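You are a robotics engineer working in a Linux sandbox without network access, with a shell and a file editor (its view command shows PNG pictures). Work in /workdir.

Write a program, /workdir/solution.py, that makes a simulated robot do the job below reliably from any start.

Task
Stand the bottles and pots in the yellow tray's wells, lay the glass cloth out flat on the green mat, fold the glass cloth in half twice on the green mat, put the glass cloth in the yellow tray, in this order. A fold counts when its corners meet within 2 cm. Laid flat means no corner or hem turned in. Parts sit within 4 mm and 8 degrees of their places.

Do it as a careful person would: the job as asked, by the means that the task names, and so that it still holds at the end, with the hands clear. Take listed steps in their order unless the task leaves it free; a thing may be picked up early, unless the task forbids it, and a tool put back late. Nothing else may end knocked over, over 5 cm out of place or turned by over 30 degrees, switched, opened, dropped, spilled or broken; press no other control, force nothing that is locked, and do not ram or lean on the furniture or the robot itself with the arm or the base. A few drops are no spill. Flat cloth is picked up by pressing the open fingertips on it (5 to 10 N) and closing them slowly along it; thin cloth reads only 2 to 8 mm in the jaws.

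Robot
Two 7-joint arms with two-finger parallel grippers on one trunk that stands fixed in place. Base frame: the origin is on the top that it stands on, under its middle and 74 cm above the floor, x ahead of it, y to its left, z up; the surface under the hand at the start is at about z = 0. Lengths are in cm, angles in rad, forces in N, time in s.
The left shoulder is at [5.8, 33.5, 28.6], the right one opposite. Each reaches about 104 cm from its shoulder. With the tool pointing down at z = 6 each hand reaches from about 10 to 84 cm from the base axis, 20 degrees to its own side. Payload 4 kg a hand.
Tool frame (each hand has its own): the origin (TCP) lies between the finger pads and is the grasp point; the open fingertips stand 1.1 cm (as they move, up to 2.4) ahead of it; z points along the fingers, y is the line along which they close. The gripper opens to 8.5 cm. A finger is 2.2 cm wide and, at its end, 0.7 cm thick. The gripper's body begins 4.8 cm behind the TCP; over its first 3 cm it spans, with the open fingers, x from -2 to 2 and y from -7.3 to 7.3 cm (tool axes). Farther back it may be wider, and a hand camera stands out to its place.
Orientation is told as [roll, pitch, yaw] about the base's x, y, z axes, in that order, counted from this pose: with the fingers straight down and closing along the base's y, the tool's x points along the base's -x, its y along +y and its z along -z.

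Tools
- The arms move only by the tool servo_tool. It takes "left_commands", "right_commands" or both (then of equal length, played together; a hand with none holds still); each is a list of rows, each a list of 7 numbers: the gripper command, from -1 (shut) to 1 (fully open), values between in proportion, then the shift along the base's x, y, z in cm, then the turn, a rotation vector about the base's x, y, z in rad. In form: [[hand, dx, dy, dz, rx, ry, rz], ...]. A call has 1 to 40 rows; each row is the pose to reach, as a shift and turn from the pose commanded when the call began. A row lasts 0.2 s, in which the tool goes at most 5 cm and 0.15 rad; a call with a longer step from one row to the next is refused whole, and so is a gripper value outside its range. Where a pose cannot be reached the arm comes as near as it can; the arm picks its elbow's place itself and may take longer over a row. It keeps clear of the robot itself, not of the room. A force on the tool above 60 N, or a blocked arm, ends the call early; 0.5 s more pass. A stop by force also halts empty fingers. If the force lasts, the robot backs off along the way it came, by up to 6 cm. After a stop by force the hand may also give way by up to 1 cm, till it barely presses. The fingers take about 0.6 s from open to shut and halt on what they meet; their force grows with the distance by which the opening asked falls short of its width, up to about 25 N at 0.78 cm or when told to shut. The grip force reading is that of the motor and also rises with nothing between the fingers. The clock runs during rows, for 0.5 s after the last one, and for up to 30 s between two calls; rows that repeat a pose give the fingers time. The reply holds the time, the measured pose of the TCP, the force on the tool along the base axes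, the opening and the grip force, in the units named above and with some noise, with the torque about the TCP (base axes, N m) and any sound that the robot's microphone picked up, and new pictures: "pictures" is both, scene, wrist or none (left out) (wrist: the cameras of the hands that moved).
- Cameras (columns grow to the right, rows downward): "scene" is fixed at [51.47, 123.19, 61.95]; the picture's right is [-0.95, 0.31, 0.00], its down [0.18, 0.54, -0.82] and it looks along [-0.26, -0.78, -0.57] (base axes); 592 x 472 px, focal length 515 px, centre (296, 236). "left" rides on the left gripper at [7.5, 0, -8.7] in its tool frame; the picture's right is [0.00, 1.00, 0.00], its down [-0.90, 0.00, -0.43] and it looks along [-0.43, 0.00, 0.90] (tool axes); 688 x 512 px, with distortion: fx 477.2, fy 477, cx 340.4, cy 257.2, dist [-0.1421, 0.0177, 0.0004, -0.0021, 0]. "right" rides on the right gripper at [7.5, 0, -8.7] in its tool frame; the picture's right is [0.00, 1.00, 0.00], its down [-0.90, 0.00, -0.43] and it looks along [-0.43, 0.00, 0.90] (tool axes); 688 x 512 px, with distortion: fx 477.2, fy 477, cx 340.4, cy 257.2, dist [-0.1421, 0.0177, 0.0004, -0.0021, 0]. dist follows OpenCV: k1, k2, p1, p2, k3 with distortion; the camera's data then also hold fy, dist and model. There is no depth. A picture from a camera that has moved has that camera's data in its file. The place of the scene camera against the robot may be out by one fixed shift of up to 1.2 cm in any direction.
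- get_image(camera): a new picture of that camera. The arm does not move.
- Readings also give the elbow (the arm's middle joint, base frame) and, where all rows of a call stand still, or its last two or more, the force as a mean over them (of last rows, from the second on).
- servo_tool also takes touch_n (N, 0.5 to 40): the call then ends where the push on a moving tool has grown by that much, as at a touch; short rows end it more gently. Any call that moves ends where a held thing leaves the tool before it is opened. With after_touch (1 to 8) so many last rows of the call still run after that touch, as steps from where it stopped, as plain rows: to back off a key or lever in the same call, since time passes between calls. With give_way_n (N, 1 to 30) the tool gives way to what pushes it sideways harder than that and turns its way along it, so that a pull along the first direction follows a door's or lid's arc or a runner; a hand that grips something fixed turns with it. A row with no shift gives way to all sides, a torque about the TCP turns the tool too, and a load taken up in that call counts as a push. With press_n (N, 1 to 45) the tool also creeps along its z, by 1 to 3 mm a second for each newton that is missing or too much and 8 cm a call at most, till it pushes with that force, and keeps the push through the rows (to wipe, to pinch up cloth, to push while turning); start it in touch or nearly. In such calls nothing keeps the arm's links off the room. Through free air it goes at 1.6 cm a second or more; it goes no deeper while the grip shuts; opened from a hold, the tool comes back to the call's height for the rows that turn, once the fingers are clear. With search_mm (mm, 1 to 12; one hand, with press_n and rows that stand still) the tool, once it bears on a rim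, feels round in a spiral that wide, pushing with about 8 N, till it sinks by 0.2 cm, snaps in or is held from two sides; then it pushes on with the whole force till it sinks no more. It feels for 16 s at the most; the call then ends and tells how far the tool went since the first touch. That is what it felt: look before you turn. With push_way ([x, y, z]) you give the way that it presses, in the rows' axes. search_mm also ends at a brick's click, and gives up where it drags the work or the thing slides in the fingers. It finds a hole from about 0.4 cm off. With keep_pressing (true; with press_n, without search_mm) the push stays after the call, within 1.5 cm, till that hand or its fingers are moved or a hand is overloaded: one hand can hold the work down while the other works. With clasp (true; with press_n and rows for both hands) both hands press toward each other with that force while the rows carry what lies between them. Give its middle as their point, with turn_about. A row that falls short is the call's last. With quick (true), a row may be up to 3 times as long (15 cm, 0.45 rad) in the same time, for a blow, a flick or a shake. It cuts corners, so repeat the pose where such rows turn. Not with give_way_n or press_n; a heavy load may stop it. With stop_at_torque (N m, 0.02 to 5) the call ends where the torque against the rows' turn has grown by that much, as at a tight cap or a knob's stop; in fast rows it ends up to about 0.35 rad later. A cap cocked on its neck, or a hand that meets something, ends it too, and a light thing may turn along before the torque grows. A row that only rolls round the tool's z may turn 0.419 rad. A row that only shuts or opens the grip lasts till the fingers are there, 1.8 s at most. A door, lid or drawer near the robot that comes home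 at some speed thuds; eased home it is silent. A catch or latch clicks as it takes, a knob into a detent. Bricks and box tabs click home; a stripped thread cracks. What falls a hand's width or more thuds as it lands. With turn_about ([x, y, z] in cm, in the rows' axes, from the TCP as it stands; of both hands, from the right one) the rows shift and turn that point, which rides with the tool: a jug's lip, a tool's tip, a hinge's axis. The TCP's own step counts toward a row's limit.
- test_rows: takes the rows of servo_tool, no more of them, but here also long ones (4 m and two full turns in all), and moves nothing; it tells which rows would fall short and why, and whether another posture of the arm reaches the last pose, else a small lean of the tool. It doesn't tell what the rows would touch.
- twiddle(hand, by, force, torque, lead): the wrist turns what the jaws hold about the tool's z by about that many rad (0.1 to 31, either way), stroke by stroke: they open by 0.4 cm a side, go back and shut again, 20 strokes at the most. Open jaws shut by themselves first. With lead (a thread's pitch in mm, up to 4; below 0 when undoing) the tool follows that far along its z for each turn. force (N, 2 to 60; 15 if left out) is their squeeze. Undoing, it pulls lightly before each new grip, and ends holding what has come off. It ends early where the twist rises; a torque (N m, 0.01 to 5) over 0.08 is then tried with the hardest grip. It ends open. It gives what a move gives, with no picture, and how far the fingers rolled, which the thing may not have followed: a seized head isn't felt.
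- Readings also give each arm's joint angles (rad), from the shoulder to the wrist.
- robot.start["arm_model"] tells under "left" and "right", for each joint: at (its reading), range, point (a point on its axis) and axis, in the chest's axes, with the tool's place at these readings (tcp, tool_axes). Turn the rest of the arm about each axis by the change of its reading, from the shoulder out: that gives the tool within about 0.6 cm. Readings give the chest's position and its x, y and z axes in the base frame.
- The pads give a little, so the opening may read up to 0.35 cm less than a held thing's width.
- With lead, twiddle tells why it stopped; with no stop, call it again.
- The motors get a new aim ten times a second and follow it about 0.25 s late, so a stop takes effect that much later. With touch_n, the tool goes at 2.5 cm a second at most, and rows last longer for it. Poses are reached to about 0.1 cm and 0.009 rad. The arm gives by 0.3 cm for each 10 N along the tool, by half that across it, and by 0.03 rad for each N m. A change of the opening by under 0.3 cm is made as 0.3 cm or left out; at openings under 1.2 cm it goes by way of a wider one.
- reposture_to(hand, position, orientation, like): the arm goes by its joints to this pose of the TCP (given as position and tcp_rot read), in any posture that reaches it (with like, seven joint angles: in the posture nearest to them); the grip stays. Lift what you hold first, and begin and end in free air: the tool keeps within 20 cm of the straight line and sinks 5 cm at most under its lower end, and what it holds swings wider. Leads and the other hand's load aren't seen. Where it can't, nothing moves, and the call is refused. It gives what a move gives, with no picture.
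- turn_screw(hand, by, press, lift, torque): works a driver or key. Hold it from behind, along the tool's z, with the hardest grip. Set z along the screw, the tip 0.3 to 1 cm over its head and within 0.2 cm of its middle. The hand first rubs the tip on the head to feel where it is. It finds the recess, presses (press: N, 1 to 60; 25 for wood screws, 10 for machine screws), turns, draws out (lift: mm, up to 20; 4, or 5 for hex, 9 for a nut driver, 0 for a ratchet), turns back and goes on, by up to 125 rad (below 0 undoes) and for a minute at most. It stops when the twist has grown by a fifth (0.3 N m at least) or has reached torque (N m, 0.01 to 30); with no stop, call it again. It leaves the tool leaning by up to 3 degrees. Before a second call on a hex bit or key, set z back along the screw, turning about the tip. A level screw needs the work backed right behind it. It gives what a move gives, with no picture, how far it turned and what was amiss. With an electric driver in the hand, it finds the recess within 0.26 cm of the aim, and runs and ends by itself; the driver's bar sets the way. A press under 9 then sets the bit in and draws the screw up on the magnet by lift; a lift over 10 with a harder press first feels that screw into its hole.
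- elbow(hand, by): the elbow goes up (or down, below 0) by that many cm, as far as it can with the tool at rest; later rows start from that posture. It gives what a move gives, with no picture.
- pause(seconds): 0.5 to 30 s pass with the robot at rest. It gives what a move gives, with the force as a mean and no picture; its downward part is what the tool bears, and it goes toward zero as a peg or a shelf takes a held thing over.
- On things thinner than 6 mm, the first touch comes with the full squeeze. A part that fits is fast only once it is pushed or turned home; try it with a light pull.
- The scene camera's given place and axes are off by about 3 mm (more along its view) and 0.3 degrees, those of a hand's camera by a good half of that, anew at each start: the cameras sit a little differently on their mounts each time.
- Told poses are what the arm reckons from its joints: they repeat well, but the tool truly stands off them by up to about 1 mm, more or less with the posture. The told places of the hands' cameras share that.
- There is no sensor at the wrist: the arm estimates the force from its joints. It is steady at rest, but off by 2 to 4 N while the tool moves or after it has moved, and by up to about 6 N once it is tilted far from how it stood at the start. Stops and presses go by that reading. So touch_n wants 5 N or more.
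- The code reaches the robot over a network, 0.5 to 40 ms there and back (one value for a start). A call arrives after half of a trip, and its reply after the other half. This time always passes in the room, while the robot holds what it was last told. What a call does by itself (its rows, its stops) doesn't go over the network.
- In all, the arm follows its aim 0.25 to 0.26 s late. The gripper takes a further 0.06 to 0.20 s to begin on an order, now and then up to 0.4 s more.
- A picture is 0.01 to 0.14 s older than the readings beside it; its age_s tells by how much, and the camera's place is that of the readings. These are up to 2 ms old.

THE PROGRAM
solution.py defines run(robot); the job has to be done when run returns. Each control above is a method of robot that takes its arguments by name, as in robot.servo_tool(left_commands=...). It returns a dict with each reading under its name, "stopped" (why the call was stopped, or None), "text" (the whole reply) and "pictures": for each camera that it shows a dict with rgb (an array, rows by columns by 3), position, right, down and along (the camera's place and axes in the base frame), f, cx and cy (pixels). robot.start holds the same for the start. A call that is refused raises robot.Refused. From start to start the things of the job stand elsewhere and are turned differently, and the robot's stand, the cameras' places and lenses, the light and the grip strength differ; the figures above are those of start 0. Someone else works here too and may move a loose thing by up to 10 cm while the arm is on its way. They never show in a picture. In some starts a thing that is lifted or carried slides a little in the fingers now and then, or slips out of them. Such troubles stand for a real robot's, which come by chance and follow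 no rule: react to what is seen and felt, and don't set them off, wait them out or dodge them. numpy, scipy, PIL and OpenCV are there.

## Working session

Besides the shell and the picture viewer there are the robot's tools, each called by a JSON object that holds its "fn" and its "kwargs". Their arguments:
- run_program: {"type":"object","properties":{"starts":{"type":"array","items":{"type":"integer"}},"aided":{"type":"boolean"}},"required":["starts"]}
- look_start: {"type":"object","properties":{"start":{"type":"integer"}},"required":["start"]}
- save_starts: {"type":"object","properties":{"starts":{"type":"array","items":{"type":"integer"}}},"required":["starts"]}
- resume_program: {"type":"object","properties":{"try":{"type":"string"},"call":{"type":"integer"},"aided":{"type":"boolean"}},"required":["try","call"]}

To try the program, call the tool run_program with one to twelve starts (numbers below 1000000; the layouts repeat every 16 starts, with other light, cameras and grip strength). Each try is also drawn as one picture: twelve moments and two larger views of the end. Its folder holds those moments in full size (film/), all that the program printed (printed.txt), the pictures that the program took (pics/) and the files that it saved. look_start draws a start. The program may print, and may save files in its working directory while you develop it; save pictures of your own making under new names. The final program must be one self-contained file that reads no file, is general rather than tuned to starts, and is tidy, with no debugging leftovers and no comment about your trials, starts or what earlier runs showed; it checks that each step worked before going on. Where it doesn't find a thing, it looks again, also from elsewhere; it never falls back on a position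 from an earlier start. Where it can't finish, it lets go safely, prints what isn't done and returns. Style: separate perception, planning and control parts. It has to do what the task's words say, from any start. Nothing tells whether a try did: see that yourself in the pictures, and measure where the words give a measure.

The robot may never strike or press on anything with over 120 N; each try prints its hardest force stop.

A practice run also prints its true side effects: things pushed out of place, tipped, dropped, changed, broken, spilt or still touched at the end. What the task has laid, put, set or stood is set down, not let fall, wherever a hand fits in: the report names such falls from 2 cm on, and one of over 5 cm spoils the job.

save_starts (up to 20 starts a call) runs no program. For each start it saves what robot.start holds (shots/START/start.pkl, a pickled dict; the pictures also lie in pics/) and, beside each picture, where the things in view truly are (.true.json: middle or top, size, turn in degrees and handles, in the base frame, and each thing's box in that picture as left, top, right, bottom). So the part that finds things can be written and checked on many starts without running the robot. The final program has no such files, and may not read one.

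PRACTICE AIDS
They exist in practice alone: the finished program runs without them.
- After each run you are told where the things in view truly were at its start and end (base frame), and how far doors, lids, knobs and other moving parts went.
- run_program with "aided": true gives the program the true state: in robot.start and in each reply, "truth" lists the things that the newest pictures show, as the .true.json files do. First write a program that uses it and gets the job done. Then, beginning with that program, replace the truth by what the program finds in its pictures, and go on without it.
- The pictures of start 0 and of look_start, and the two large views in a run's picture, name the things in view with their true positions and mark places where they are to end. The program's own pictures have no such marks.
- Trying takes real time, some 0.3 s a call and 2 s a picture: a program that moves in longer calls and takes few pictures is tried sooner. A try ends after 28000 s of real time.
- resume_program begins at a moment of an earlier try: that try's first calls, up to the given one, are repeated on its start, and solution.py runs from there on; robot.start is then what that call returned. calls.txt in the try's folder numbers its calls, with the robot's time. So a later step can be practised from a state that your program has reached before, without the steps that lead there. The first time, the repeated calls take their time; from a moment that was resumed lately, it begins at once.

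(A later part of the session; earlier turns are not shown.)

```bash
cd /workdir && cat src/40_planning.py src/60_control.py
```

```text
# ======================================================================================
# Planning: the arms, the room, and ways through it
# ======================================================================================

SAFE_HEIGHT = 20.0


def fill_box(low, high, radius):
    """Balls (rows of x, y, z, radius) that fill a box."""
    ticks = [np.linspace(a + radius, b - radius, max(1, int(np.ceil((b - a) / radius)) - 1)) for a, b in zip(low, high)]
    centres = np.stack(np.meshgrid(*ticks), -1).reshape(-1, 3)
    return np.c_[centres, np.full(len(centres), radius)]


def fill_rod(a, b, radius):
    centres = np.linspace(a, b, int(norm(np.subtract(b, a)) / 2.5) + 2)
    return np.c_[centres, np.full(len(centres), radius)]


def placed(balls, pose):
    return np.c_[pose[0] + balls[:, :3] @ pose[1].T, balls[:, 3]]


def finger_balls(opening):
    """The fingers and their links, in the tool frame."""
    inner, tip = opening / 2, fingertip_reach(opening)
    one = np.vstack([fill_box((-1.15, inner - 0.05, tip - 4.0), (1.15, inner + 0.85, tip + 0.05), 0.45),
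                     fill_box((-1.0, inner + 0.2, tip - 4.0), (1.0, inner + 1.6, tip - 1.6), 0.7),
                     fill_box((-1.9, inner - 0.2, tip - 6.4), (1.9, inner + 2.8, tip - 3.9), 0.9)])
    return np.vstack([one, one * [1, -1, 1, 1]])


HAND_BODY = np.vstack([fill_box((-2, -7.3, -9.0), (2, 7.3, -4.8), 1.5),
                       fill_box((3, -2.4, -12.5), (10.2, 2.4, -7.0), 1.5),
                       fill_box((3, -4.8, -20.0), (10.2, 4.8, -14.5), 2.0),
                       fill_box((-7, -2.5, -12.5), (-3, 2.5, -8.0), 1.5),
                       fill_rod((0, 0, -11.5), (0, 0, -31.0), 4.7)])


def hand_balls(pose, opening):
    return placed(np.vstack([finger_balls(opening), HAND_BODY]), pose)


class Arm:
    """The kinematics of one arm."""

    def __init__(self, start, hand):
        model = start['arm_model'][hand]
        chest, origin = np.array(start['chest axes'], float).T, np.array(start['chest position'], float)
        self.low, self.high = np.array(model['range']).T + [[0.03], [-0.03]]
        self.points = np.array(model['point']) @ chest.T + origin
        self.pivots = np.array([unit(a) for a in model['axis']]) @ chest.T
        self.tool = (chest @ model['tcp'] + origin, nearest_rotation(chest @ np.array(model['tool_axes']).T))
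        self.tool, self.points, self.pivots = self.forward(-np.array(model['at']))
        self.base = self.points[0, :2]

    def forward(self, joints):
        """The tool's pose, and a point on each joint's axis with that axis."""
        axes, shift = np.eye(3), np.zeros(3)
        points, pivots = np.zeros((7, 3)), np.zeros((7, 3))
        for i, step in enumerate(Rotation.from_rotvec(self.pivots * np.asarray(joints)[:, None]).as_matrix()):
            points[i], pivots[i] = axes @ self.points[i] + shift, axes @ self.pivots[i]
            axes = axes @ step
            shift = points[i] - axes @ self.points[i]
        return (axes @ self.tool[0] + shift, axes @ self.tool[1]), points, pivots

    def follow(self, pose, joints):
        """The joints near the given ones that reach the pose, or None."""
        joints = np.array(joints, float)
        for _ in range(15):
            (position, axes), points, pivots = self.forward(joints)
            error = np.r_[(pose[0] - position) / 30, turn_between(axes, pose[1])]
            if norm(error) < 2e-3:
                return joints
            jacobian = np.vstack([np.cross(pivots, position - points).T / 30, pivots.T]) * [1, 1, 0.3, 1, 1, 1, 1]
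            step = jacobian.T @ np.linalg.solve(jacobian @ jacobian.T + 1e-3 * np.eye(6), error)
            step[2] *= 0.3
            joints = np.clip(joints + step * min(1, 0.4 / np.abs(step).max()), self.low, self.high)
        return None

    def posture(self, pose):
        """The joints that reach the pose with the elbow at its highest, or None."""
        upper, lower = norm(self.points[3] - self.points[1]), norm(self.points[5] - self.points[3])
        span = pose[0] - pose[1][:, 2] * norm(self.tool[0] - self.points[5]) - at(self.base, self.points[1, 2])
        bend = (span @ span - upper ** 2 - lower ** 2) / (2 * upper * lower)
        if not np.cos(self.high[3]) < bend < 0.97:
            return None
        elbow = np.arccos(bend)
        shoulder = np.arctan2(norm(span[:2]), span[2]) - np.arctan2(lower * np.sin(elbow), upper + lower * bend)
        joints = np.array([heading(span) * np.sign(self.pivots[0, 2]), shoulder, 0, elbow, 0, 0, 0])
        (_, axes), _, pivots = self.forward(joints)
        wrist = nearest_rotation(np.column_stack([np.cross(pivots[5], pivots[4]), pivots[5], pivots[4]]))
        a, b, c = Rotation.from_matrix(wrist.T @ pose[1] @ axes.T @ wrist).as_euler('ZYZ')
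        if abs(a) > np.pi / 2:
            a, b, c = wrap(a + np.pi), -b, wrap(c + np.pi)
        joints[4:] = a, b, c * np.sign(pivots[6] @ pivots[4])
        if np.any(joints < self.low) or np.any(joints > self.high):
            return None
        return self.follow(pose, joints)

    def column_balls(self):
        return fill_rod(at(self.base, 1.0), at(self.base, self.points[1, 2]), 4.9)

    def link_balls(self, joints):
        points = self.forward(joints)[1]
        return np.vstack([fill_rod(points[1], points[3], 5.6), fill_rod(points[3], points[5], 5.2)])

    def balls(self, joints, opening):
        return np.vstack([self.link_balls(joints), hand_balls(self.forward(joints)[0], opening)])


class Room:
    """What is known of the bench and the things on it, as room to keep clear of."""

    def __init__(self, arms):
        self.arms = arms
        self.mat = None
        self.bench_edge = None
        self.tray = None
        self.standing = {}   # container: (x, y, z) of its foot

    def surface(self, xy):
        return MAT_TOP if np.abs(self.mat.to_local(xy)).max() < MAT_SIDE / 2 else 0.0

    def fixed_distance(self, p):
        """Distance from the camera pole between the arms, and from the wall and the instruction
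        board behind the mat."""
        pole = segment_distance(p, (0, 0, 8), (-13, 0, 75)) - 2.2
        foot = np.maximum(segment_distance(p[..., :2], (-0.5, 0), (-10, 0)) - 5.8, p[..., 2] - 11)
        if self.mat is None:
            return np.minimum(pole, foot)
        back, side = np.moveaxis(self.mat.to_local(p), -1, 0)
        board = np.maximum.reduce([(back + 25.0) * 0.82 + p[..., 2] * 0.57, np.abs(side + 2) - 22, p[..., 2] - 26])
        return np.minimum.reduce([pole, foot, board, back + 48.5])

    def on_bench(self, xy):
        free = self.fixed_distance(np.concatenate([xy, np.zeros_like(xy[..., :1])], -1)) > 0
        return free & (xy[..., 0] < self.bench_edge)

    def clearance(self, balls, skip=None):
        p, gaps = balls[:, :3], []
        if self.tray is not None:
            gaps.append(box_distance(np.c_[self.tray.to_local(p), p[:, 2]], np.r_[TRAY_SIZE / 2, TRAY_TOP - 0.6]))
        for kind, foot in self.standing.items():
            if kind is not skip:
                off = norm(p[:, :2] - foot[:2])
                for radius, top in ((kind.radius, kind.shoulder + 0.4), (kind.cap_radius, kind.height)):
                    gaps.append(box_distance(np.c_[off, p[:, 2] - foot[2]], (radius, top)))
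        return float((np.minimum.reduce(gaps + [self.fixed_distance(p)]) - balls[:, 3]).min())

    def hand_clearance(self, pose, opening, skip=None):
        """The gap between a hand and the room, the arms' columns included."""
        balls = hand_balls(pose, opening)
        columns = [(segment_distance(balls[:, :3], at(arm.base), at(arm.base, arm.points[1, 2])) - balls[:, 3]).min() - 6.0
                   for arm in self.arms.values()]
        return min(self.clearance(balls, skip), *columns)

    def swing_is_clear(self, hand, start, end, opening):
        """Whether the straight way between two postures keeps well off everything."""
        for joints in np.linspace(start, end, 3 + int(np.abs(end - start).max() / 0.15))[1:-1]:
            balls = self.arms[hand].balls(joints, opening)
            if self.clearance(balls) < 1.5 or (balls[:, 2] - balls[:, 3]).min() < 9:
                return False
        return True

    def can_follow(self, hand, poses, joints=None):
        """Whether the arm can pass through the poses in turn, with its links clear."""
        arm = self.arms[hand]
        joints = arm.posture(poses[0]) if joints is None else joints
        for pose in poses:
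            joints = None if joints is None else arm.follow(pose, joints)
            if joints is None or abs(joints[2]) > 1.0 or self.clearance(arm.link_balls(joints)) < 2:
                return False
        return True


def between(start, end, step=3.0, step_turn=0.25):
    """Poses along the straight way from one pose to another, the first left out."""
    spin = turn_between(start[1], end[1])
    count = max(1, int(np.ceil(max(norm(end[0] - start[0]) / step, norm(spin) / step_turn))))
    return [(start[0] + s * (end[0] - start[0]), Rotation.from_rotvec(s * spin).as_matrix() @ start[1])
            for s in np.arange(1, count + 1) / count]


def raised(pose, by):
    return pose[0] + by * UP, pose[1]


def at_safe_height(pose):
    return raised(pose, max(0.0, SAFE_HEIGHT - pose[0][2]))


def wrist_twist(arm, xy, yaw):
    """A hand's yaw, counted from the middle of the wrist's range at that place."""
    return wrap(yaw - heading(xy - arm.base) - np.pi)


# ======================================================================================
# Planning: bottles and pots
# ======================================================================================

Hold = namedtuple('Hold', 'yaw lean')


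def holding_pose(kind, foot, hold):
    """The tool's pose when it holds a container that stands at foot."""
    axes = hand_axes(hold.yaw, hold.lean)
    ahead = fingertip_reach(kind.grip_width) - 1.25 + 0.9 * abs(np.sin(hold.lean))
    return foot + kind.grip_height * UP - ahead * axes[:, 2], axes


def plan_holds(room, kind, foot, well):
    """How to take a container, and how to hold it over its well: (take, put, opening) or None."""
    arm = room.arms['left']

    def options(spot, lean, opening, yaws):
        for yaw in yaws:
            twist = abs(wrist_twist(arm, spot[:2], yaw))
            pose = holding_pose(kind, spot, Hold(yaw, lean))
            if twist < 2.5 and arm.posture(pose) is not None:
                gap = min(room.hand_clearance(raised(pose, up), opening, kind) for up in (0, 2, 5, 12))
                yield gap, twist, Hold(yaw, lean)

    def best(spot, lean, opening, yaws, least, enough):
        found = [(2 * max(0, enough - gap) + 0.3 * twist, hold)
                 for gap, twist, hold in options(spot, lean, opening, yaws) if gap > least]
        for cost, hold in sorted(found):
            pose = holding_pose(kind, spot, hold)
            if room.can_follow('left', between(at_safe_height(pose), raised(pose, -0.5))):
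                return cost, hold
        return None

    plans = []
    for lean in (0.0, -0.25, 0.25, -0.45, 0.45, -0.6):
        put = best(well, lean, kind.grip_width + 1.2, room.tray.yaw + np.arange(12) * np.pi / 6, 0.1, 0.8)
        for spare in (3.0, 1.6):
            opening = min(OPEN, kind.grip_width + spare)
            take = put and best(foot, lean, opening, np.arange(24) * np.pi / 12, 0.3, 2.0)
            if take:
                plans.append((take[0] + put[0] + 4 * abs(lean) + 0.3 * (3 - spare), take[1], put[1], opening))
        if plans and min(plans)[0] < 1.3 + 4 * abs(lean):
            break
    return min(plans)[1:] if plans else None


def plan_carry(room, kind, start, take, end, put, cloth):
    """Poses that take an upright container round the arm's column from start to end (its foot),
    no higher than the things on the way ask for."""
    arm = room.arms['left']
    (near, far), angles = [norm(p[:2] - arm.base) for p in (start, end)], [heading(p[:2] - arm.base) for p in (start, end)]
    twists = wrist_twist(arm, start[:2], take.yaw), wrist_twist(arm, end[:2], put.yaw)
    count = int(max(abs(angles[1] - angles[0]) * 35 + abs(far - near), 14 * abs(twists[1] - twists[0])) / 2.5) + 3
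    for bulge in (0, 6, 12, 20):
        spots, holds, heights = [], [], []
        for s in np.linspace(0, 1, count):
            angle = angles[0] + s * (angles[1] - angles[0])
            spots.append(arm.base + direction(angle) * (near + s * (far - near) + bulge * np.sin(np.pi * s) ** 0.7))
            holds.append(Hold(angle + np.pi + twists[0] + s * (twists[1] - twists[0]), take.lean))
            for z in np.arange(1.5, 16):
                foot = at(spots[-1], z)
                load = np.c_[np.linspace(foot, foot + kind.height * UP, 4) + kind.radius * UP, np.full(4, kind.radius)]
                load[0] = (*(foot + 0.6 * kind.radius * UP), 1.2 * kind.radius)
                over_cloth = cloth is not None and z < 7.5 and cloth.distance(spots[-1]) < 3 + kind.radius
                if not over_cloth and room.clearance(load, kind) > 0.4 and \
                        room.hand_clearance(holding_pose(kind, foot, holds[-1]), kind.grip_width, kind) > 1.0:
                    break
            heights.append(z)
        heights = [max(h - 1.5 * max(0, abs(i - k) - 1) for k, h in enumerate(heights)) for i in range(count)]
        heights[-1] = max(heights[-1], end[2])
        poses = [holding_pose(kind, at(xy, z), hold) for xy, z, hold in zip(spots, heights, holds)]
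        if room.can_follow('left', poses):
            return poses
    return None


# ======================================================================================
# Control
# ======================================================================================

ROW_TIME = 0.2


def grip_command(opening):
    return float(np.clip(2 * opening / OPEN - 1, -1, 1))


class Rig:
    """The robot: moves in absolute poses, and pictures with the robot's own parts masked."""

    def __init__(self, robot):
        self.robot, self.state = robot, robot.start
        self.arms = {hand: Arm(robot.start, hand) for hand in HANDS}
        self.room = Room(self.arms)
        self.aim = {hand: self.pose(hand) for hand in HANDS}
        self.asked = {hand: 0.0 if self.opening(hand) < 1 else self.opening(hand) for hand in HANDS}
        self.mount_error = {hand: np.zeros(3) for hand in HANDS}
        self.mat_colour = {}

    def pose(self, hand):
        axes = Rotation.from_euler('xyz', self.state[hand + '_tcp_rot']).as_matrix() @ FINGERS_DOWN
        return np.array(self.state[hand + '_position'], float), axes

    def joints(self, hand):
        return np.array(self.state[hand + '_joint angles'], float)

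    def opening(self, hand):
        return float(self.state[hand + '_opening'])

    def look(self, hand):
        view = View(self.robot.get_image(camera=hand)['pictures'][hand], self.mount_error[hand])
        view.hide(placed(finger_balls(self.opening(hand)) + [0, 0, 0, 0.2], self.pose(hand)))
        for name, arm in self.arms.items():
            view.hide(arm.column_balls())
            view.hide(arm.link_balls(self.joints(name)) if name == hand else arm.balls(self.joints(name), self.opening(name)))
        green = view.green_colour()
        if green is not None:
            self.mat_colour[hand] = green
        view.mat_colour = self.mat_colour.get(hand, view.mat_colour)
        return view

    def send(self, rows, **options):
        """One call: rows is {hand: [(pose, opening), ...]}. Tells whether it ran to its end."""
        commands = {hand + '_commands': [[grip_command(opening), *map(float, pose[0] - self.aim[hand][0]),
                                          *map(float, turn_between(self.aim[hand][1], pose[1]))]
                                         for pose, opening in steps] for hand, steps in rows.items()}
        try:
            self.state = self.robot.servo_tool(**commands, **options)
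        except self.robot.Refused as why:
            raise Trouble(f'a move was refused ({why})')
        arrived = not self.state['stopped']
        for hand, steps in rows.items():
            goal, self.asked[hand] = steps[-1]
            position, axes = self.pose(hand)
            miss = norm(position - goal[0])
            if 'press_n' not in options and (miss > 0.8 or norm(turn_between(axes, goal[1])) > 0.06):
                arrived = False
            self.aim[hand] = goal if arrived and miss < 0.15 else (position, axes)
        return arrived

    def play(self, rows, **options):
        """Any number of rows, in as many calls as they need."""
        while len(next(iter(rows.values()))):
            count = min(40, *[sum(np.cumprod([norm(turn_between(self.aim[hand][1], pose[1])) < 2.6 for pose, _ in steps]))
                              for hand, steps in rows.items()])
            if not self.send({hand: steps[:count] for hand, steps in rows.items()}, **options):
                return False
            rows = {hand: steps[count:] for hand, steps in rows.items()}
        return True

    def try_move(self, paths, speed=20.0, opening=None, **options):
        """Moves each hand through its poses, all hands in step. Tells whether they arrived."""
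        rows, now = {hand: [] for hand in paths}, dict(self.aim)
        for goals in zip(*paths.values()):
            legs = {hand: (now[hand], goal) for hand, goal in zip(paths, goals)}
            count = max(len(between(*leg, speed * ROW_TIME, 0.13)) for leg in legs.values())
            for hand, (start, goal) in legs.items():
                spin = turn_between(start[1], goal[1])
                rows[hand] += [((start[0] + s * (goal[0] - start[0]), Rotation.from_rotvec(s * spin).as_matrix() @ start[1]),
                                self.asked[hand] if opening is None else opening) for s in np.arange(1, count + 1) / count]
                now[hand] = goal
        return self.play(rows, **options)

    def move(self, paths, speed=20.0, opening=None, **options):
        if not self.try_move(paths, speed, opening, **options):
            raise Trouble(f'a hand did not get there ({self.state["stopped"] or "out of reach"})')

    def shift(self, hands, by, speed=20.0, opening=None):
        self.move({hand: [(self.aim[hand][0] + by, self.aim[hand][1])] for hand in hands}, speed, opening)

    def fingers(self, hands, openings, **options):
        """Takes the fingers through the openings, one to a row, with the hands at rest."""
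        return self.send({hand: [(self.aim[hand], opening) for opening in openings] for hand in hands}, **options)

    def rise(self, hand, opening=None):
        if self.aim[hand][0][2] < SAFE_HEIGHT - 1:
            self.try_move({hand: [at_safe_height(self.aim[hand])]}, opening=opening)

    def roll(self, hand, by):
        position, axes = self.aim[hand]
        steps = np.linspace(0, by, 2 + int(abs(by) / 0.38))[1:]
        self.play({hand: [((position, axes @ turn(UP, step)), self.asked[hand]) for step in steps]})

    def swing(self, hand, pose, joints):
        arm, now = self.arms[hand], self.joints(hand)
        rolled = np.r_[now[:6], joints[6]]
        if abs(joints[6] - now[6]) > 1 and self.room.swing_is_clear(hand, now, rolled, OPEN) \
                and self.room.swing_is_clear(hand, rolled, joints, OPEN):
            self.roll(hand, (joints[6] - now[6]) * np.sign(arm.pivots[6] @ arm.tool[1][:, 2]))
        angles = Rotation.from_matrix(pose[1] @ FINGERS_DOWN).as_euler('xyz')
        try:
            self.state = self.robot.reposture_to(hand=hand, position=pose[0].tolist(), orientation=angles.tolist(),
                                                 like=joints.tolist())
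        except self.robot.Refused as why:
            raise Trouble(f'the {hand} arm found no way ({why})')
        self.aim[hand] = self.pose(hand)
        if norm(self.aim[hand][0] - pose[0]) > 1:
            raise Trouble(f'the {hand} arm was held up')

    def travel(self, hand, pose, opening=OPEN):
        """Takes an empty hand up, over by its joints, and down to the pose."""
        arm, high = self.arms[hand], at_safe_height(pose)
        joints = arm.posture(high)
        if joints is None:
            raise Trouble(f'the {hand} arm cannot reach {np.round(pose[0])}')
        self.rise(hand)
        if not self.room.swing_is_clear(hand, self.joints(hand), joints, OPEN):
            for end in (self.joints(hand), joints):
                halfway = np.r_[0.6 * end[0], 0.25, 0, 1.4, 0, 1.2, end[6]]
                self.swing(hand, arm.forward(halfway)[0], halfway)
        self.swing(hand, high, joints)
        if pose[0][2] < high[0][2] or abs(self.opening(hand) - opening) > 0.3:
            self.move({hand: [pose]}, opening=opening)
```

```bash
cd /workdir && cat src/70_job_containers.py dev/harness.py dev/t_bottles.py dev/util.py dev/mont.py
```

```text
# ======================================================================================
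# The job
# ======================================================================================

class Job:
    def __init__(self, robot):
        self.rig = Rig(robot)
        self.room = self.rig.room
        self.cloth = None
        self.packed = set()

    # ---- looking round -----------------------------------------------------------------

    def overview(self, xy, height=52.0, slant=0.4, yaw=np.pi):
        """A picture of the bench round xy, from the left hand's camera."""
        arm = self.rig.arms['left']
        poses = [camera_over(np.asarray(xy, float), height - lower, yaw + aside, slant + steeper)
                 for lower in (0, 6, 12) for steeper in (0, -0.15, 0.15, -0.3) for aside in (0, 0.5, -0.5)]
        for pose in poses:
            joints = arm.posture(pose)
            if joints is not None and self.room.clearance(arm.balls(joints, OPEN)) > 4:
                self.rig.travel('left', pose)
                return self.rig.look('left')
        raise Trouble(f'no view of {np.round(xy)}')

    def park_right(self):
        base = self.rig.arms['right'].base
        self.rig.travel('right', (at(base + [34, 8], 28), hand_axes(np.pi + 0.6)))

    def find_the_mat(self):
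        base = self.rig.arms['left'].base
        for offset in ((20, 5), (20, 25), (20, -15), (30, 5)):
            view = self.overview(base + offset, 58, 0.3)
            self.room.mat = find_mat(view)
            if self.room.mat is not None:
                self.room.bench_edge = find_bench_edge(view, self.room.mat)
                return
        raise Trouble('the green mat is not to be seen')

    def search_spots(self, first):
        """Places to look at: the likely one, then all along the bench."""
        mat = self.room.mat
        spots = [mat.to_base(p) for p in ((-5, 32), (-10, -34), (-2, 0), (-13, 38), (-14, -26), (5, 42), (3, -45))]
        return sorted(spots, key=lambda spot: norm(spot - first))

    def note_things(self, view):
        """Takes over what an overview shows of the tray and the containers."""
        tray, found = find_tray(view), set()
        if tray is not None:
            self.room.tray = tray
        for kind in CONTAINERS:
            if kind in self.packed:
                self.room.standing[kind] = self.well_foot(kind)
                continue
            xy = find_standing(view, kind, self.room.on_bench)
            if xy is not None:
                self.room.standing[kind] = at(xy, self.room.surface(xy))
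                found.add(kind)
        return tray, found

    def find_the_tray(self):
        guess = self.room.tray.origin if self.room.tray else self.room.mat.to_base((-5, 32))
        for spot in self.search_spots(guess):
            if self.note_things(self.overview(spot))[0] is not None:
                return
        raise Trouble('the yellow tray is not to be seen')

    def find_container(self, kind):
        guess = self.room.standing.pop(kind, at(self.room.mat.to_base((-10, -34))))[:2]
        for spot in self.search_spots(guess):
            if kind in self.note_things(self.overview(spot))[1]:
                return
        raise Trouble(f'the {kind.name} is not to be seen')

    def calibrate(self):
        """Finds the left camera's shift on its mount from two opposite views of the wells."""
        self.find_the_tray()
        tray, views = self.room.tray, []
        middle = tray.to_base((CONTAINERS[0].well_at[0], 0))
        for yaw in (tray.yaw + np.pi, tray.yaw):
            self.rig.travel('left', (at(middle, 15.0), hand_axes(yaw)))
            views.append(self.rig.look('left'))
        result = mount_error_from(views, tray)
        if result is None:
            raise Trouble('the wells did not show clearly')
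        self.rig.mount_error['left'] = self.rig.mount_error['left'] + result[0]
        self.room.tray = result[1]

    # ---- bottles and pots --------------------------------------------------------------

    def well_foot(self, kind):
        return at(self.room.tray.to_base(kind.well_at), TRAY_FLOOR)

    def take_container(self, kind):
        """Grips a standing container; gives the holds for taking and putting it."""
        rig, foot = self.rig, self.room.standing[kind]
        plan = plan_holds(self.room, kind, foot, self.well_foot(kind))
        if plan is None:
            raise Trouble(f'no room to take the {kind.name}')
        take, put, opening = plan
        rig.travel('left', raised(holding_pose(kind, foot, take), 11.0), opening)
        for height in (kind.height - kind.grip_height + 2.6, 0.0):
            xy = find_cap(rig.look('left'), kind, foot[:2], foot[2])
            if xy is None:
                raise Trouble(f'the {kind.name} is no longer where it stood')
            foot = self.room.standing[kind] = at(xy, foot[2])
            pose = raised(holding_pose(kind, foot, take), height)
            rig.move({'left': [(at(pose[0], rig.aim['left'][0][2]), pose[1])]})
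            rig.move({'left': [pose]}, speed=10, **({} if height else {'touch_n': 10}))
        rig.fingers(['left'], [kind.grip_width + 0.6, kind.grip_width - 1.2, kind.grip_width - 1.2])
        self.check_hold(kind)
        return take, put

    def check_hold(self, kind):
        if abs(self.rig.opening('left') - kind.grip_width + 0.15) > 0.5:
            raise Trouble(f'the {kind.name} is not in the hand (opening {self.rig.opening("left")})')

    def carry_to_well(self, kind, take, put):
        """Brings the held container near its well; gives the well's place as seen from there."""
        rig = self.rig
        well = self.well_foot(kind)
        lookout = at(well[:2] + direction(put.yaw) * (kind.radius + 1.0), TRAY_TOP + 2.5)
        way = plan_carry(self.room, kind, self.room.standing[kind], take, lookout, put, self.cloth)
        if way is None:
            raise Trouble(f'no way to carry the {kind.name}')
        del self.room.standing[kind]
        rig.move({'left': way[:1]}, speed=10)
        rig.move({'left': way[1:]}, speed=15)
        self.check_hold(kind)
        xy = find_well(rig.look('left'), kind, well[:2])
        if xy is None:
            raise Trouble('the well is no longer where it was')
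        return at(xy, TRAY_FLOOR)

    def insert(self, kind, well, put):
        rig = self.rig
        seated = holding_pose(kind, well, put)
        depth = TRAY_TOP - TRAY_FLOOR
        rig.move({'left': [(at(seated[0], rig.aim['left'][0][2]), seated[1])]}, speed=10)
        rig.move({'left': [raised(seated, depth + 1.2)]}, speed=10)
        rig.try_move({'left': [raised(seated, -0.1)]}, speed=2.5, touch_n=6)
        if rig.pose('left')[0][2] > seated[0][2] + 0.6 * depth:
            rig.fingers(['left'], [rig.asked['left']] * 3, press_n=8, search_mm=4, push_way=[0, 0, -1])
        self.check_hold(kind)
        if rig.pose('left')[0][2] > seated[0][2] + 0.6 * depth:
            raise Trouble(f'the {kind.name} does not go into its well')
        rig.fingers(['left'], [kind.grip_width + 1.2] * 2)
        self.room.standing[kind] = well
        rig.shift(['left'], (kind.height - kind.grip_height + 5) * UP, speed=12)
        xy = find_cap(rig.look('left'), kind, well[:2], TRAY_FLOOR)
        if xy is None or norm(xy - well[:2]) > 0.3:
            raise Trouble(f'the {kind.name} does not sit in its well')

    def pack(self, kind):
        self.find_container(kind)
        take, put = self.take_container(kind)
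        self.insert(kind, self.carry_to_well(kind, take, put), put)
        self.packed.add(kind)



# ---------------------------------------------------------------- development harness
import time as _time, traceback as _tb, pickle as _pk
np.set_printoptions(precision=2, suppress=True, linewidth=200)
_LOG = open('log.txt', 'a'); _T0 = _time.time(); _S = {'t': 0, 'n': 0, 'truth': {}, 'k': 0}
def log(*a):
    print('[%3d %.0f/%.0f]' % (_S['n'], _S['t'], _time.time() - _T0), *a, file=_LOG, flush=True)
class Spy:
    def __init__(self, robot):
        self.r = robot; self.start = robot.start; self.Refused = robot.Refused
        self.note(robot.start)
    def note(self, r):
        _S['t'] = r.get('time', _S['t'])
        if isinstance(r.get('truth'), list):
            for t in r['truth']:
                _S['truth'][t['name'] + ('_top' if 'top' in t else '')] = t
    def __getattr__(self, name):
        def call(**kw):
            try:
                r = getattr(self.r, name)(**kw)
            except self.r.Refused as e:
                log('REFUSED', name, e); raise
            if name != 'test_rows': _S['n'] += 1
            self.note(r)
            extra = [l for l in r['text'].split('\n') if any(w in l for w in ('reach', 'sound', 'heard', 'left the', 'search', 'felt', 'slid', 'slip'))]
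            if r.get('stopped') or extra:
                log('  .', name, str(r.get('stopped'))[:95], ' | '.join(extra)[:200], r.get('left_position'), r.get('right_position'))
            return r
        return call
def truth(name):
    return _S['truth'].get(name, {})
def _short(v):
    if isinstance(v, Container): return v.name
    if isinstance(v, Frame): return 'F(%s %.3f)' % (v.origin, v.yaw)
    if isinstance(v, View): return 'view'
    if isinstance(v, np.ndarray): return str(v) if v.size < 9 else 'arr'
    if isinstance(v, (float, np.floating)): return '%.2f' % v
    if isinstance(v, (tuple, list, set)): return '(' + ', '.join(_short(x) for x in list(v)[:6]) + ')'
    if isinstance(v, dict): return '{' + ', '.join('%s: %s' % (_short(k), _short(x)) for k, x in v.items()) + '}'
    return str(v)[:100]
def trace(owner, name, skip=0, after=None):
    f = owner[name] if isinstance(owner, dict) else getattr(owner, name)
    def g(*a, **k):
        try:
            r = f(*a, **k)
        except Trouble as e:
            log(name, 'TROUBLE', e); raise
        log(name, _short(a[skip:]), '->', _short(r), after(a, r) if after else '')
        return r
    if isinstance(owner, dict): owner[name] = g
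    else: setattr(owner, name, g)
_look = Rig.look
def _spy_look(self, hand):
    v = _look(self, hand)
    _S['k'] += 1; v.k = _S['k']
    ok, clear = cv2.imencode('.png', v.clear)
    ok, rgb = cv2.imencode('.png', v.rgb)
    _pk.dump(dict(rgb=rgb, clear=clear, axes=v.axes, eye=v.eye, focal=v.focal, centre=v.centre, dist=v.dist, mat_colour=v.mat_colour, n=_S['n'], hand=hand,
                  truth=dict(_S['truth']), poses={h: self.pose(h) for h in HANDS}, openings={h: self.opening(h) for h in HANDS}, mat=self.room.mat and (self.room.mat.origin, self.room.mat.yaw), edge=self.room.bench_edge), open('v%03d.pkl' % v.k, 'wb'))
    return v
Rig.look = _spy_look
G = globals()
for n in ('find_mat', 'find_bench_edge', 'find_tray', 'mount_error_from'): trace(G, n, 1)
trace(G, 'plan_holds', 1)
trace(G, 'find_circle', 1)
trace(G, 'find_standing', 1, lambda a, r: truth(a[1].name).get('centre'))
for n in ('take_container', 'carry_to_well', 'insert'):
    trace(Job, n, 1, lambda a, r: (a[0].rig.opening('left'), a[0].rig.pose('left')[0], truth(a[1].name).get('centre'), truth(a[1].name).get('tilt')))
def run(robot):
    job = Job(Spy(robot))
    try:
        job.park_right()
        job.find_the_mat()
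        job.calibrate()
        for kind in CONTAINERS:
            for k in range(2):
                try:
                    job.pack(kind); break
                except Trouble as e:
                    log('TROUBLE', e)
                    job.rig.fingers(['left'], [8.5]); job.rig.rise('left'); job.find_the_tray()
    except Exception:
        log(_tb.format_exc())
import json, glob, os, pickle
import numpy as np
from PIL import Image
def loadpic(f):
    d=json.load(open(f[:-4]+'.json')); d['rgb']=np.array(Image.open(f).convert('RGB')); return d
def save(a,f='/tmp/m.png'):
    Image.fromarray(a).save(f)
def tile(ims,cols):
    h=max(i.shape[0] for i in ims); w=max(i.shape[1] for i in ims)
    rows=(len(ims)+cols-1)//cols
    M=np.zeros((h*rows,w*cols,3),np.uint8)
    for k,i in enumerate(ims):
        if i.ndim==2: i=np.dstack([i]*3)
        M[(k//cols)*h:(k//cols)*h+i.shape[0],(k%cols)*w:(k%cols)*w+i.shape[1]]=i
    return M
import cv2
def loadview(f):
    import sol
    d=pickle.load(open(f,'rb'))
    rgb=cv2.imdecode(d['rgb'],1)
    v=sol.View(dict(rgb=rgb,right=d['axes'][0],down=d['axes'][1],along=d['axes'][2],position=d['eye'],f=d['focal'][0],fy=d['focal'][1],cx=d['centre'][0],cy=d['centre'][1],dist=d['dist']))
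    v.clear=cv2.imdecode(d['clear'],0); v.mat_colour=d['mat_colour']; v.d=d
    return v
def rgbmap(v,grid,z):
    px=v.project(np.dstack([grid.xy,np.full(grid.xy.shape[:2],z)])).astype(np.float32)
    a=cv2.remap(v.rgb,px,None,cv2.INTER_LINEAR); m=cv2.remap(v.clear,px,None,cv2.INTER_NEAREST)
    a[m==0]=a[m==0]//2+np.array([40,0,40],np.uint8)
    return a
def masked(v):
    a=v.rgb.copy(); cs=cv2.findContours(1-v.clear,cv2.RETR_LIST,cv2.CHAIN_APPROX_NONE)[0]; cv2.drawContours(a,cs,-1,(255,0,255),1); return a
import sys
from PIL import Image, ImageDraw
def mont(files, out='/tmp/m.png', cols=2, w=560):
    ims=[Image.open(f).convert('RGB') for f in files]
    ims=[im.resize((w,int(im.height*w/im.width)),Image.LANCZOS) for im in ims]
    h=max(im.height for im in ims)
    rows=(len(ims)+cols-1)//cols
    M=Image.new('RGB',(w*cols,h*rows))
    for i,im in enumerate(ims):
        ImageDraw.Draw(im).text((3,3),files[i].split('/')[-1][:-4],fill=(255,0,0))
        M.paste(im,((i%cols)*w,(i//cols)*h))
    M.save(out)
if __name__=='__main__':
    mont(sys.argv[3:],cols=int(sys.argv[1]),w=int(sys.argv[2]))
```

{"fn": "run_program", "kwargs": {"starts": [0,4,10,15], "aided": true}}

```text
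start 0: the program ran to its end; ended at 237 s after 114 calls; force stops 0; side effects: none; picture: runs/007_start0/film.png
truly, at the start (base frame, cm): resin bottle middle [4.3, 13.6, 4.1], turned 131.0 degrees; hardener bottle middle [0.7, 56.9, 3.3], turned 13.0 degrees; pigment pot middle [11.6, 15.8, 2.1], turned -127.0 degrees; gel coat pot middle [5.5, 73.2, 2.4], turned -13.0 degrees; glass cloth middle [31.0, 5.8, 2.0], its own corners [[25.6, 0.7, 0.9], [28.2, 13.8, 0.1], [24.0, 10.5, 3.4], [41.3, -0.9, 0.1]], 27% lying open; green mat top [23.5, 43.0, 0.3], turned -90.0 degrees; yellow tray top [32.1, 77.5, 0.4], turned -90.0 degrees; yellow tray middle [28.5, 77.5, 1.2], turned 90.0 degrees; shackle pack middle [28.5, -15.0, 0.8], turned 5.0 degrees
truly, at the end (base frame, cm): hardener bottle middle [16.8, 71.5, 5.7], turned 70.0 degrees; pigment pot middle [17.8, 78.9, 2.5], turned 37.0 degrees; gel coat pot middle [17.9, 84.8, 2.8], turned -13.0 degrees; glass cloth middle [31.0, 5.8, 2.0], its own corners [[25.6, 0.7, 0.9], [28.2, 13.8, 0.1], [24.0, 10.5, 3.4], [41.3, -0.9, 0.1]], 27% lying open; green mat top [23.5, 43.0, 0.3], turned -90.0 degrees; yellow tray top [32.2, 77.4, 0.4], turned -90.0 degrees; yellow tray middle [28.6, 77.4, 1.2], turned 90.0 degrees; brown mailer right inner wall middle [32.0, -26.6, 0.2], turned to 0.0 degrees (shut 90.0, open 0.0); brown mailer right wall top middle [32.0, -30.0, 0.2], turned to 0.0 degrees (shut 90.0, open 0.0); brown mailer right front ear middle [40.4, -34.6, 0.2], turned to -0.0 degrees (shut 90.0, open 0.0); brown mailer right outer wall middle [32.0, -33.5, 0.2], turned to -0.0 degrees (shut 90.0, open 0.0); shackle pack middle [28.5, -15.0, 0.8], turned 5.0 degrees; brown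 mailer right back ear middle [23.6, -34.6, 0.2], turned to 0.0 degrees (shut 90.0, open 0.0); brown mailer front wall middle [40.5, -46.0, 0.2], turned to 0.0 degrees (shut 90.0, open 0.0); brown mailer middle [32.0, -46.0, 0.2], turned 90.0 degrees; brown mailer back wall middle [23.4, -46.0, 0.2], turned to -0.0 degrees (shut 90.0, open 0.0)
truly, parts that move: brown mailer right inner wall turns from 90 (shut) to 0 (open) degrees: 0 at the start, 0 to 0 on the way, 0 at the end; brown mailer right wall top turns from 90 (shut) to 0 (open) degrees: 0 at the start, 0 to 0 on the way, 0 at the end; brown mailer right front ear turns from 90 (shut) to 0 (open) degrees: -0 at the start, -0 to -0 on the way, -0 at the end; brown mailer right outer wall turns from 90 (shut) to 0 (open) degrees: -0 at the start, -0 to -0 on the way, -0 at the end; brown mailer right back ear turns from 90 (shut) to 0 (open) degrees: 0 at the start, 0 to 0 on the way, 0 at the end; brown mailer back wall turns from 90 (shut) to 0 (open) degrees: -0 at the start, -0 to -0 on the way, -0 at the end; brown mailer right lid wing turns from 90 (shut) to 0 (open) degrees: 0 at the start, 0 to 0 on the way, 0 at the end; brown mailer lid turns from 90 (shut) to 0 (open) degrees: -0 at the start, -0 to -0 on the way, -0 at the end

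start 4: the program ran to its end; ended at 252 s after 122 calls; force stops 0; side effects: none; picture: runs/007_start4/film.png
truly, at the start (base frame, cm): resin bottle middle [20.3, 8.0, 4.1], turned -17.0 degrees; hardener bottle middle [9.9, 84.8, 3.3], turned 24.0 degrees; pigment pot middle [14.9, 17.2, 2.1], turned -111.0 degrees; gel coat pot middle [1.2, 88.1, 2.4], turned 87.0 degrees; glass cloth middle [31.0, 4.6, 1.5], its own corners [[25.4, -1.8, 1.3], [23.1, 9.2, 0.1], [27.2, 10.6, 0.8], [48.0, -1.9, 0.0]], 41% lying open; green mat top [23.5, 43.0, 0.3], turned -90.0 degrees; yellow tray top [32.1, 77.5, 0.4], turned -90.0 degrees; shackle pack middle [28.5, -15.0, 0.8], turned 5.0 degrees; yellow tray middle [28.5, 77.5, 1.2], turned 90.0 degrees; brown mailer right inner wall middle [32.0, -26.6, 0.2], turned to 0.0 degrees (shut 90.0, open 0.0)
truly, at the end (base frame, cm): resin bottle middle [18.1, 69.7, 4.5], turned 103.0 degrees; hardener bottle middle [9.9, 84.8, 3.3], turned 24.0 degrees; pigment pot middle [18.1, 79.1, 2.5], turned 39.0 degrees; gel coat pot middle [1.2, 88.1, 2.4], turned 87.0 degrees; glass cloth middle [31.1, 4.7, 1.5], its own corners [[25.4, -1.8, 1.3], [23.3, 9.4, 0.1], [27.0, 11.4, 0.6], [48.0, -2.0, 0.0]], 41% lying open; green mat top [23.5, 43.0, 0.3], turned -90.0 degrees; yellow tray top [32.4, 77.5, 0.4], turned -90.0 degrees; brown mailer right inner wall middle [32.0, -26.6, 0.2], turned to 0.0 degrees (shut 90.0, open 0.0); brown mailer right wall top middle [32.0, -30.0, 0.2], turned to 0.0 degrees (shut 90.0, open 0.0); brown mailer right front ear middle [40.4, -34.6, 0.2], turned to -0.0 degrees (shut 90.0, open 0.0); brown mailer right outer wall middle [32.0, -33.5, 0.2], turned to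 -0.0 degrees (shut 90.0, open 0.0); shackle pack middle [28.5, -15.0, 0.8], turned 5.0 degrees; brown mailer right back ear middle [23.6, -34.6, 0.2], turned to 0.0 degrees (shut 90.0, open 0.0); brown mailer front wall middle [40.5, -46.0, 0.2], turned to 0.0 degrees (shut 90.0, open 0.0); brown mailer middle [32.0, -46.0, 0.2], turned 90.0 degrees; brown mailer back wall middle [23.4, -46.0, 0.2], turned to -0.0 degrees (shut 90.0, open 0.0)
truly, parts that move: brown mailer right inner wall turns from 90 (shut) to 0 (open) degrees: 0 at the start, 0 to 0 on the way, 0 at the end; brown mailer right front ear turns from 90 (shut) to 0 (open) degrees: -0 at the start, -0 to -0 on the way, -0 at the end; brown mailer right outer wall turns from 90 (shut) to 0 (open) degrees: -0 at the start, -0 to -0 on the way, -0 at the end; brown mailer right back ear turns from 90 (shut) to 0 (open) degrees: 0 at the start, 0 to 0 on the way, 0 at the end; brown mailer front wall turns from 90 (shut) to 0 (open) degrees: 0 at the start, 0 to 0 on the way, 0 at the end; brown mailer back wall turns from 90 (shut) to 0 (open) degrees: -0 at the start, -0 to -0 on the way, -0 at the end; brown mailer right lid wing turns from 90 (shut) to 0 (open) degrees: 0 at the start, 0 to 0 on the way, 0 at the end; brown mailer right wall top turns from 90 (shut) to 0 (open) degrees: 0 at the start, 0 to 0 on the way, 0 at the end

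start 10: the program ran to its end; ended at 203 s after 116 calls; force stops 0; side effects: none; picture: runs/007_start10/film.png
truly, at the start (base frame, cm): resin bottle middle [5.9, 11.5, 4.1], turned -166.0 degrees; hardener bottle middle [2.1, 68.6, 3.3], turned -91.0 degrees; pigment pot middle [8.2, -1.4, 2.1], turned -117.0 degrees; gel coat pot middle [0.6, 76.5, 2.4], turned 42.0 degrees; glass cloth middle [26.4, 0.5, 2.3], its own corners [[24.6, -4.8, 0.5], [25.6, 6.6, 0.1], [19.8, 4.3, 3.9], [36.8, -10.2, 0.1]], 24% lying open; green mat top [18.5, 38.0, 0.3], turned -90.0 degrees; yellow tray top [27.1, 72.5, 0.4], turned -90.0 degrees; shackle pack middle [23.5, -20.0, 0.8], turned 5.0 degrees
truly, at the end (base frame, cm): resin bottle middle [12.6, 65.0, 4.5], turned -76.0 degrees; hardener bottle middle [12.6, 69.8, 3.7], turned -91.0 degrees; pigment pot middle [12.7, 74.4, 2.5], turned -12.0 degrees; gel coat pot middle [12.8, 80.2, 2.8], turned 42.0 degrees; glass cloth middle [36.3, 5.3, 1.7], its own corners [[29.6, 4.4, 0.8], [40.0, 12.0, 0.1], [39.3, 13.4, 3.1], [29.0, -8.1, 0.1]], 27% lying open; green mat top [18.5, 38.0, 0.3], turned -90.0 degrees; yellow tray top [27.1, 72.6, 0.4], turned -90.0 degrees; yellow tray middle [23.5, 72.6, 1.2], turned 90.0 degrees; brown mailer right inner wall middle [27.0, -31.6, 0.2], turned to 0.0 degrees (shut 90.0, open 0.0); brown mailer right front ear middle [35.4, -39.6, 0.2], turned to -0.0 degrees (shut 90.0, open 0.0); shackle pack middle [23.5, -20.0, 0.8], turned 5.0 degrees; brown mailer right wall top middle [27.0, -35.0, 0.2], turned to 0.0 degrees (shut 90.0, open 0.0); brown mailer right outer wall middle [27.0, -38.5, 0.2], turned to -0.0 degrees (shut 90.0, open 0.0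); brown mailer right back ear middle [18.6, -39.6, 0.2], turned to 0.0 degrees (shut 90.0, open 0.0); brown mailer front wall middle [35.5, -51.0, 0.2], turned to 0.0 degrees (shut 90.0, open 0.0); brown mailer middle [27.0, -51.0, 0.2], turned 90.0 degrees
truly, parts that move: brown mailer right inner wall turns from 90 (shut) to 0 (open) degrees: 0 at the start, 0 to 0 on the way, 0 at the end; brown mailer right lid wing turns from 90 (shut) to 0 (open) degrees: 0 at the start, 0 to 0 on the way, 0 at the end; brown mailer right wall top turns from 90 (shut) to 0 (open) degrees: 0 at the start, 0 to 0 on the way, 0 at the end; brown mailer right outer wall turns from 90 (shut) to 0 (open) degrees: -0 at the start, -0 to -0 on the way, -0 at the end; brown mailer right back ear turns from 90 (shut) to 0 (open) degrees: 0 at the start, 0 to 0 on the way, 0 at the end; brown mailer front wall turns from 90 (shut) to 0 (open) degrees: 0 at the start, 0 to 0 on the way, 0 at the end; brown mailer right front ear turns from 90 (shut) to 0 (open) degrees: -0 at the start, -0 to -0 on the way, -0 at the end

start 15: the program ran to its end; ended at 179 s after 106 calls; force stops 0; side effects: none; picture: runs/007_start15/film.png
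truly, at the start (base frame, cm): resin bottle middle [18.2, 7.1, 4.1], turned 148.0 degrees; hardener bottle middle [9.0, 68.1, 3.3], turned -128.0 degrees; pigment pot middle [1.6, 20.5, 2.1], turned -29.0 degrees; gel coat pot middle [0.6, 81.5, 2.4], turned -64.0 degrees; glass cloth middle [32.5, 8.6, 1.7], its own corners [[25.0, 3.6, 0.3], [28.4, 15.6, 0.1], [25.8, 19.6, 1.8], [45.9, 2.6, 0.2]], 33% lying open; green mat top [23.5, 43.0, 0.3], turned -90.0 degrees; yellow tray top [32.1, 77.5, 0.4], turned -90.0 degrees; shackle pack middle [28.5, -15.0, 0.8], turned 5.0 degrees; yellow tray middle [28.5, 77.5, 1.2], turned 90.0 degrees; brown mailer right inner wall middle [32.0, -26.6, 0.2], turned to 0.0 degrees (shut 90.0, open 0.0)
truly, at the end (base frame, cm): resin bottle middle [17.7, 69.5, 4.5], turned -92.0 degrees; hardener bottle middle [17.8, 74.5, 3.7], turned -99.0 degrees; pigment pot middle [17.8, 78.9, 2.5], turned 122.0 degrees; gel coat pot middle [17.8, 84.8, 2.8], turned -64.0 degrees; glass cloth middle [34.7, 10.4, 1.7], its own corners [[24.1, 10.3, 2.5], [34.3, 18.2, 0.1], [36.4, 22.1, 1.6], [46.0, 2.3, 0.2]], 30% lying open; green mat top [23.5, 43.0, 0.3], turned -90.0 degrees; yellow tray top [32.1, 77.4, 0.4], turned -90.0 degrees; yellow tray middle [28.5, 77.4, 1.2], turned 90.0 degrees; brown mailer right inner wall middle [32.0, -26.6, 0.2], turned to 0.0 degrees (shut 90.0, open 0.0); brown mailer right wall top middle [32.0, -30.0, 0.2], turned to 0.0 degrees (shut 90.0, open 0.0); brown mailer right front ear middle [40.4, -34.6, 0.2], turned to -0.0 degrees (shut 90.0, open 0.0); brown mailer right outer wall middle [32.0, -33.5, 0.2], turned to -0.0 degrees (shut 90.0, open 0.0); shackle pack middle [28.5, -15.0, 0.8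], turned 5.0 degrees; brown mailer right back ear middle [23.6, -34.6, 0.2], turned to 0.0 degrees (shut 90.0, open 0.0); brown mailer front wall middle [40.5, -46.0, 0.2], turned to 0.0 degrees (shut 90.0, open 0.0); brown mailer middle [32.0, -46.0, 0.2], turned 90.0 degrees
truly, parts that move: brown mailer right inner wall turns from 90 (shut) to 0 (open) degrees: 0 at the start, 0 to 0 on the way, 0 at the end; brown mailer right front ear turns from 90 (shut) to 0 (open) degrees: -0 at the start, -0 to -0 on the way, -0 at the end; brown mailer right outer wall turns from 90 (shut) to 0 (open) degrees: -0 at the start, -0 to -0 on the way, -0 at the end; brown mailer front wall turns from 90 (shut) to 0 (open) degrees: 0 at the start, 0 to 0 on the way, 0 at the end; brown mailer right lid wing turns from 90 (shut) to 0 (open) degrees: 0 at the start, 0 to 0 on the way, 0 at the end; brown mailer left front ear turns from 90 (shut) to 0 (open) degrees: -0 at the start, -0 to -0 on the way, -0 at the end; brown mailer lid turns from 90 (shut) to 0 (open) degrees: -0 at the start, -0 to -0 on the way, -0 at the end; brown mailer right wall top turns from 90 (shut) to 0 (open) degrees: 0 at the start, 0 to 0 on the way, 0 at the end
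```

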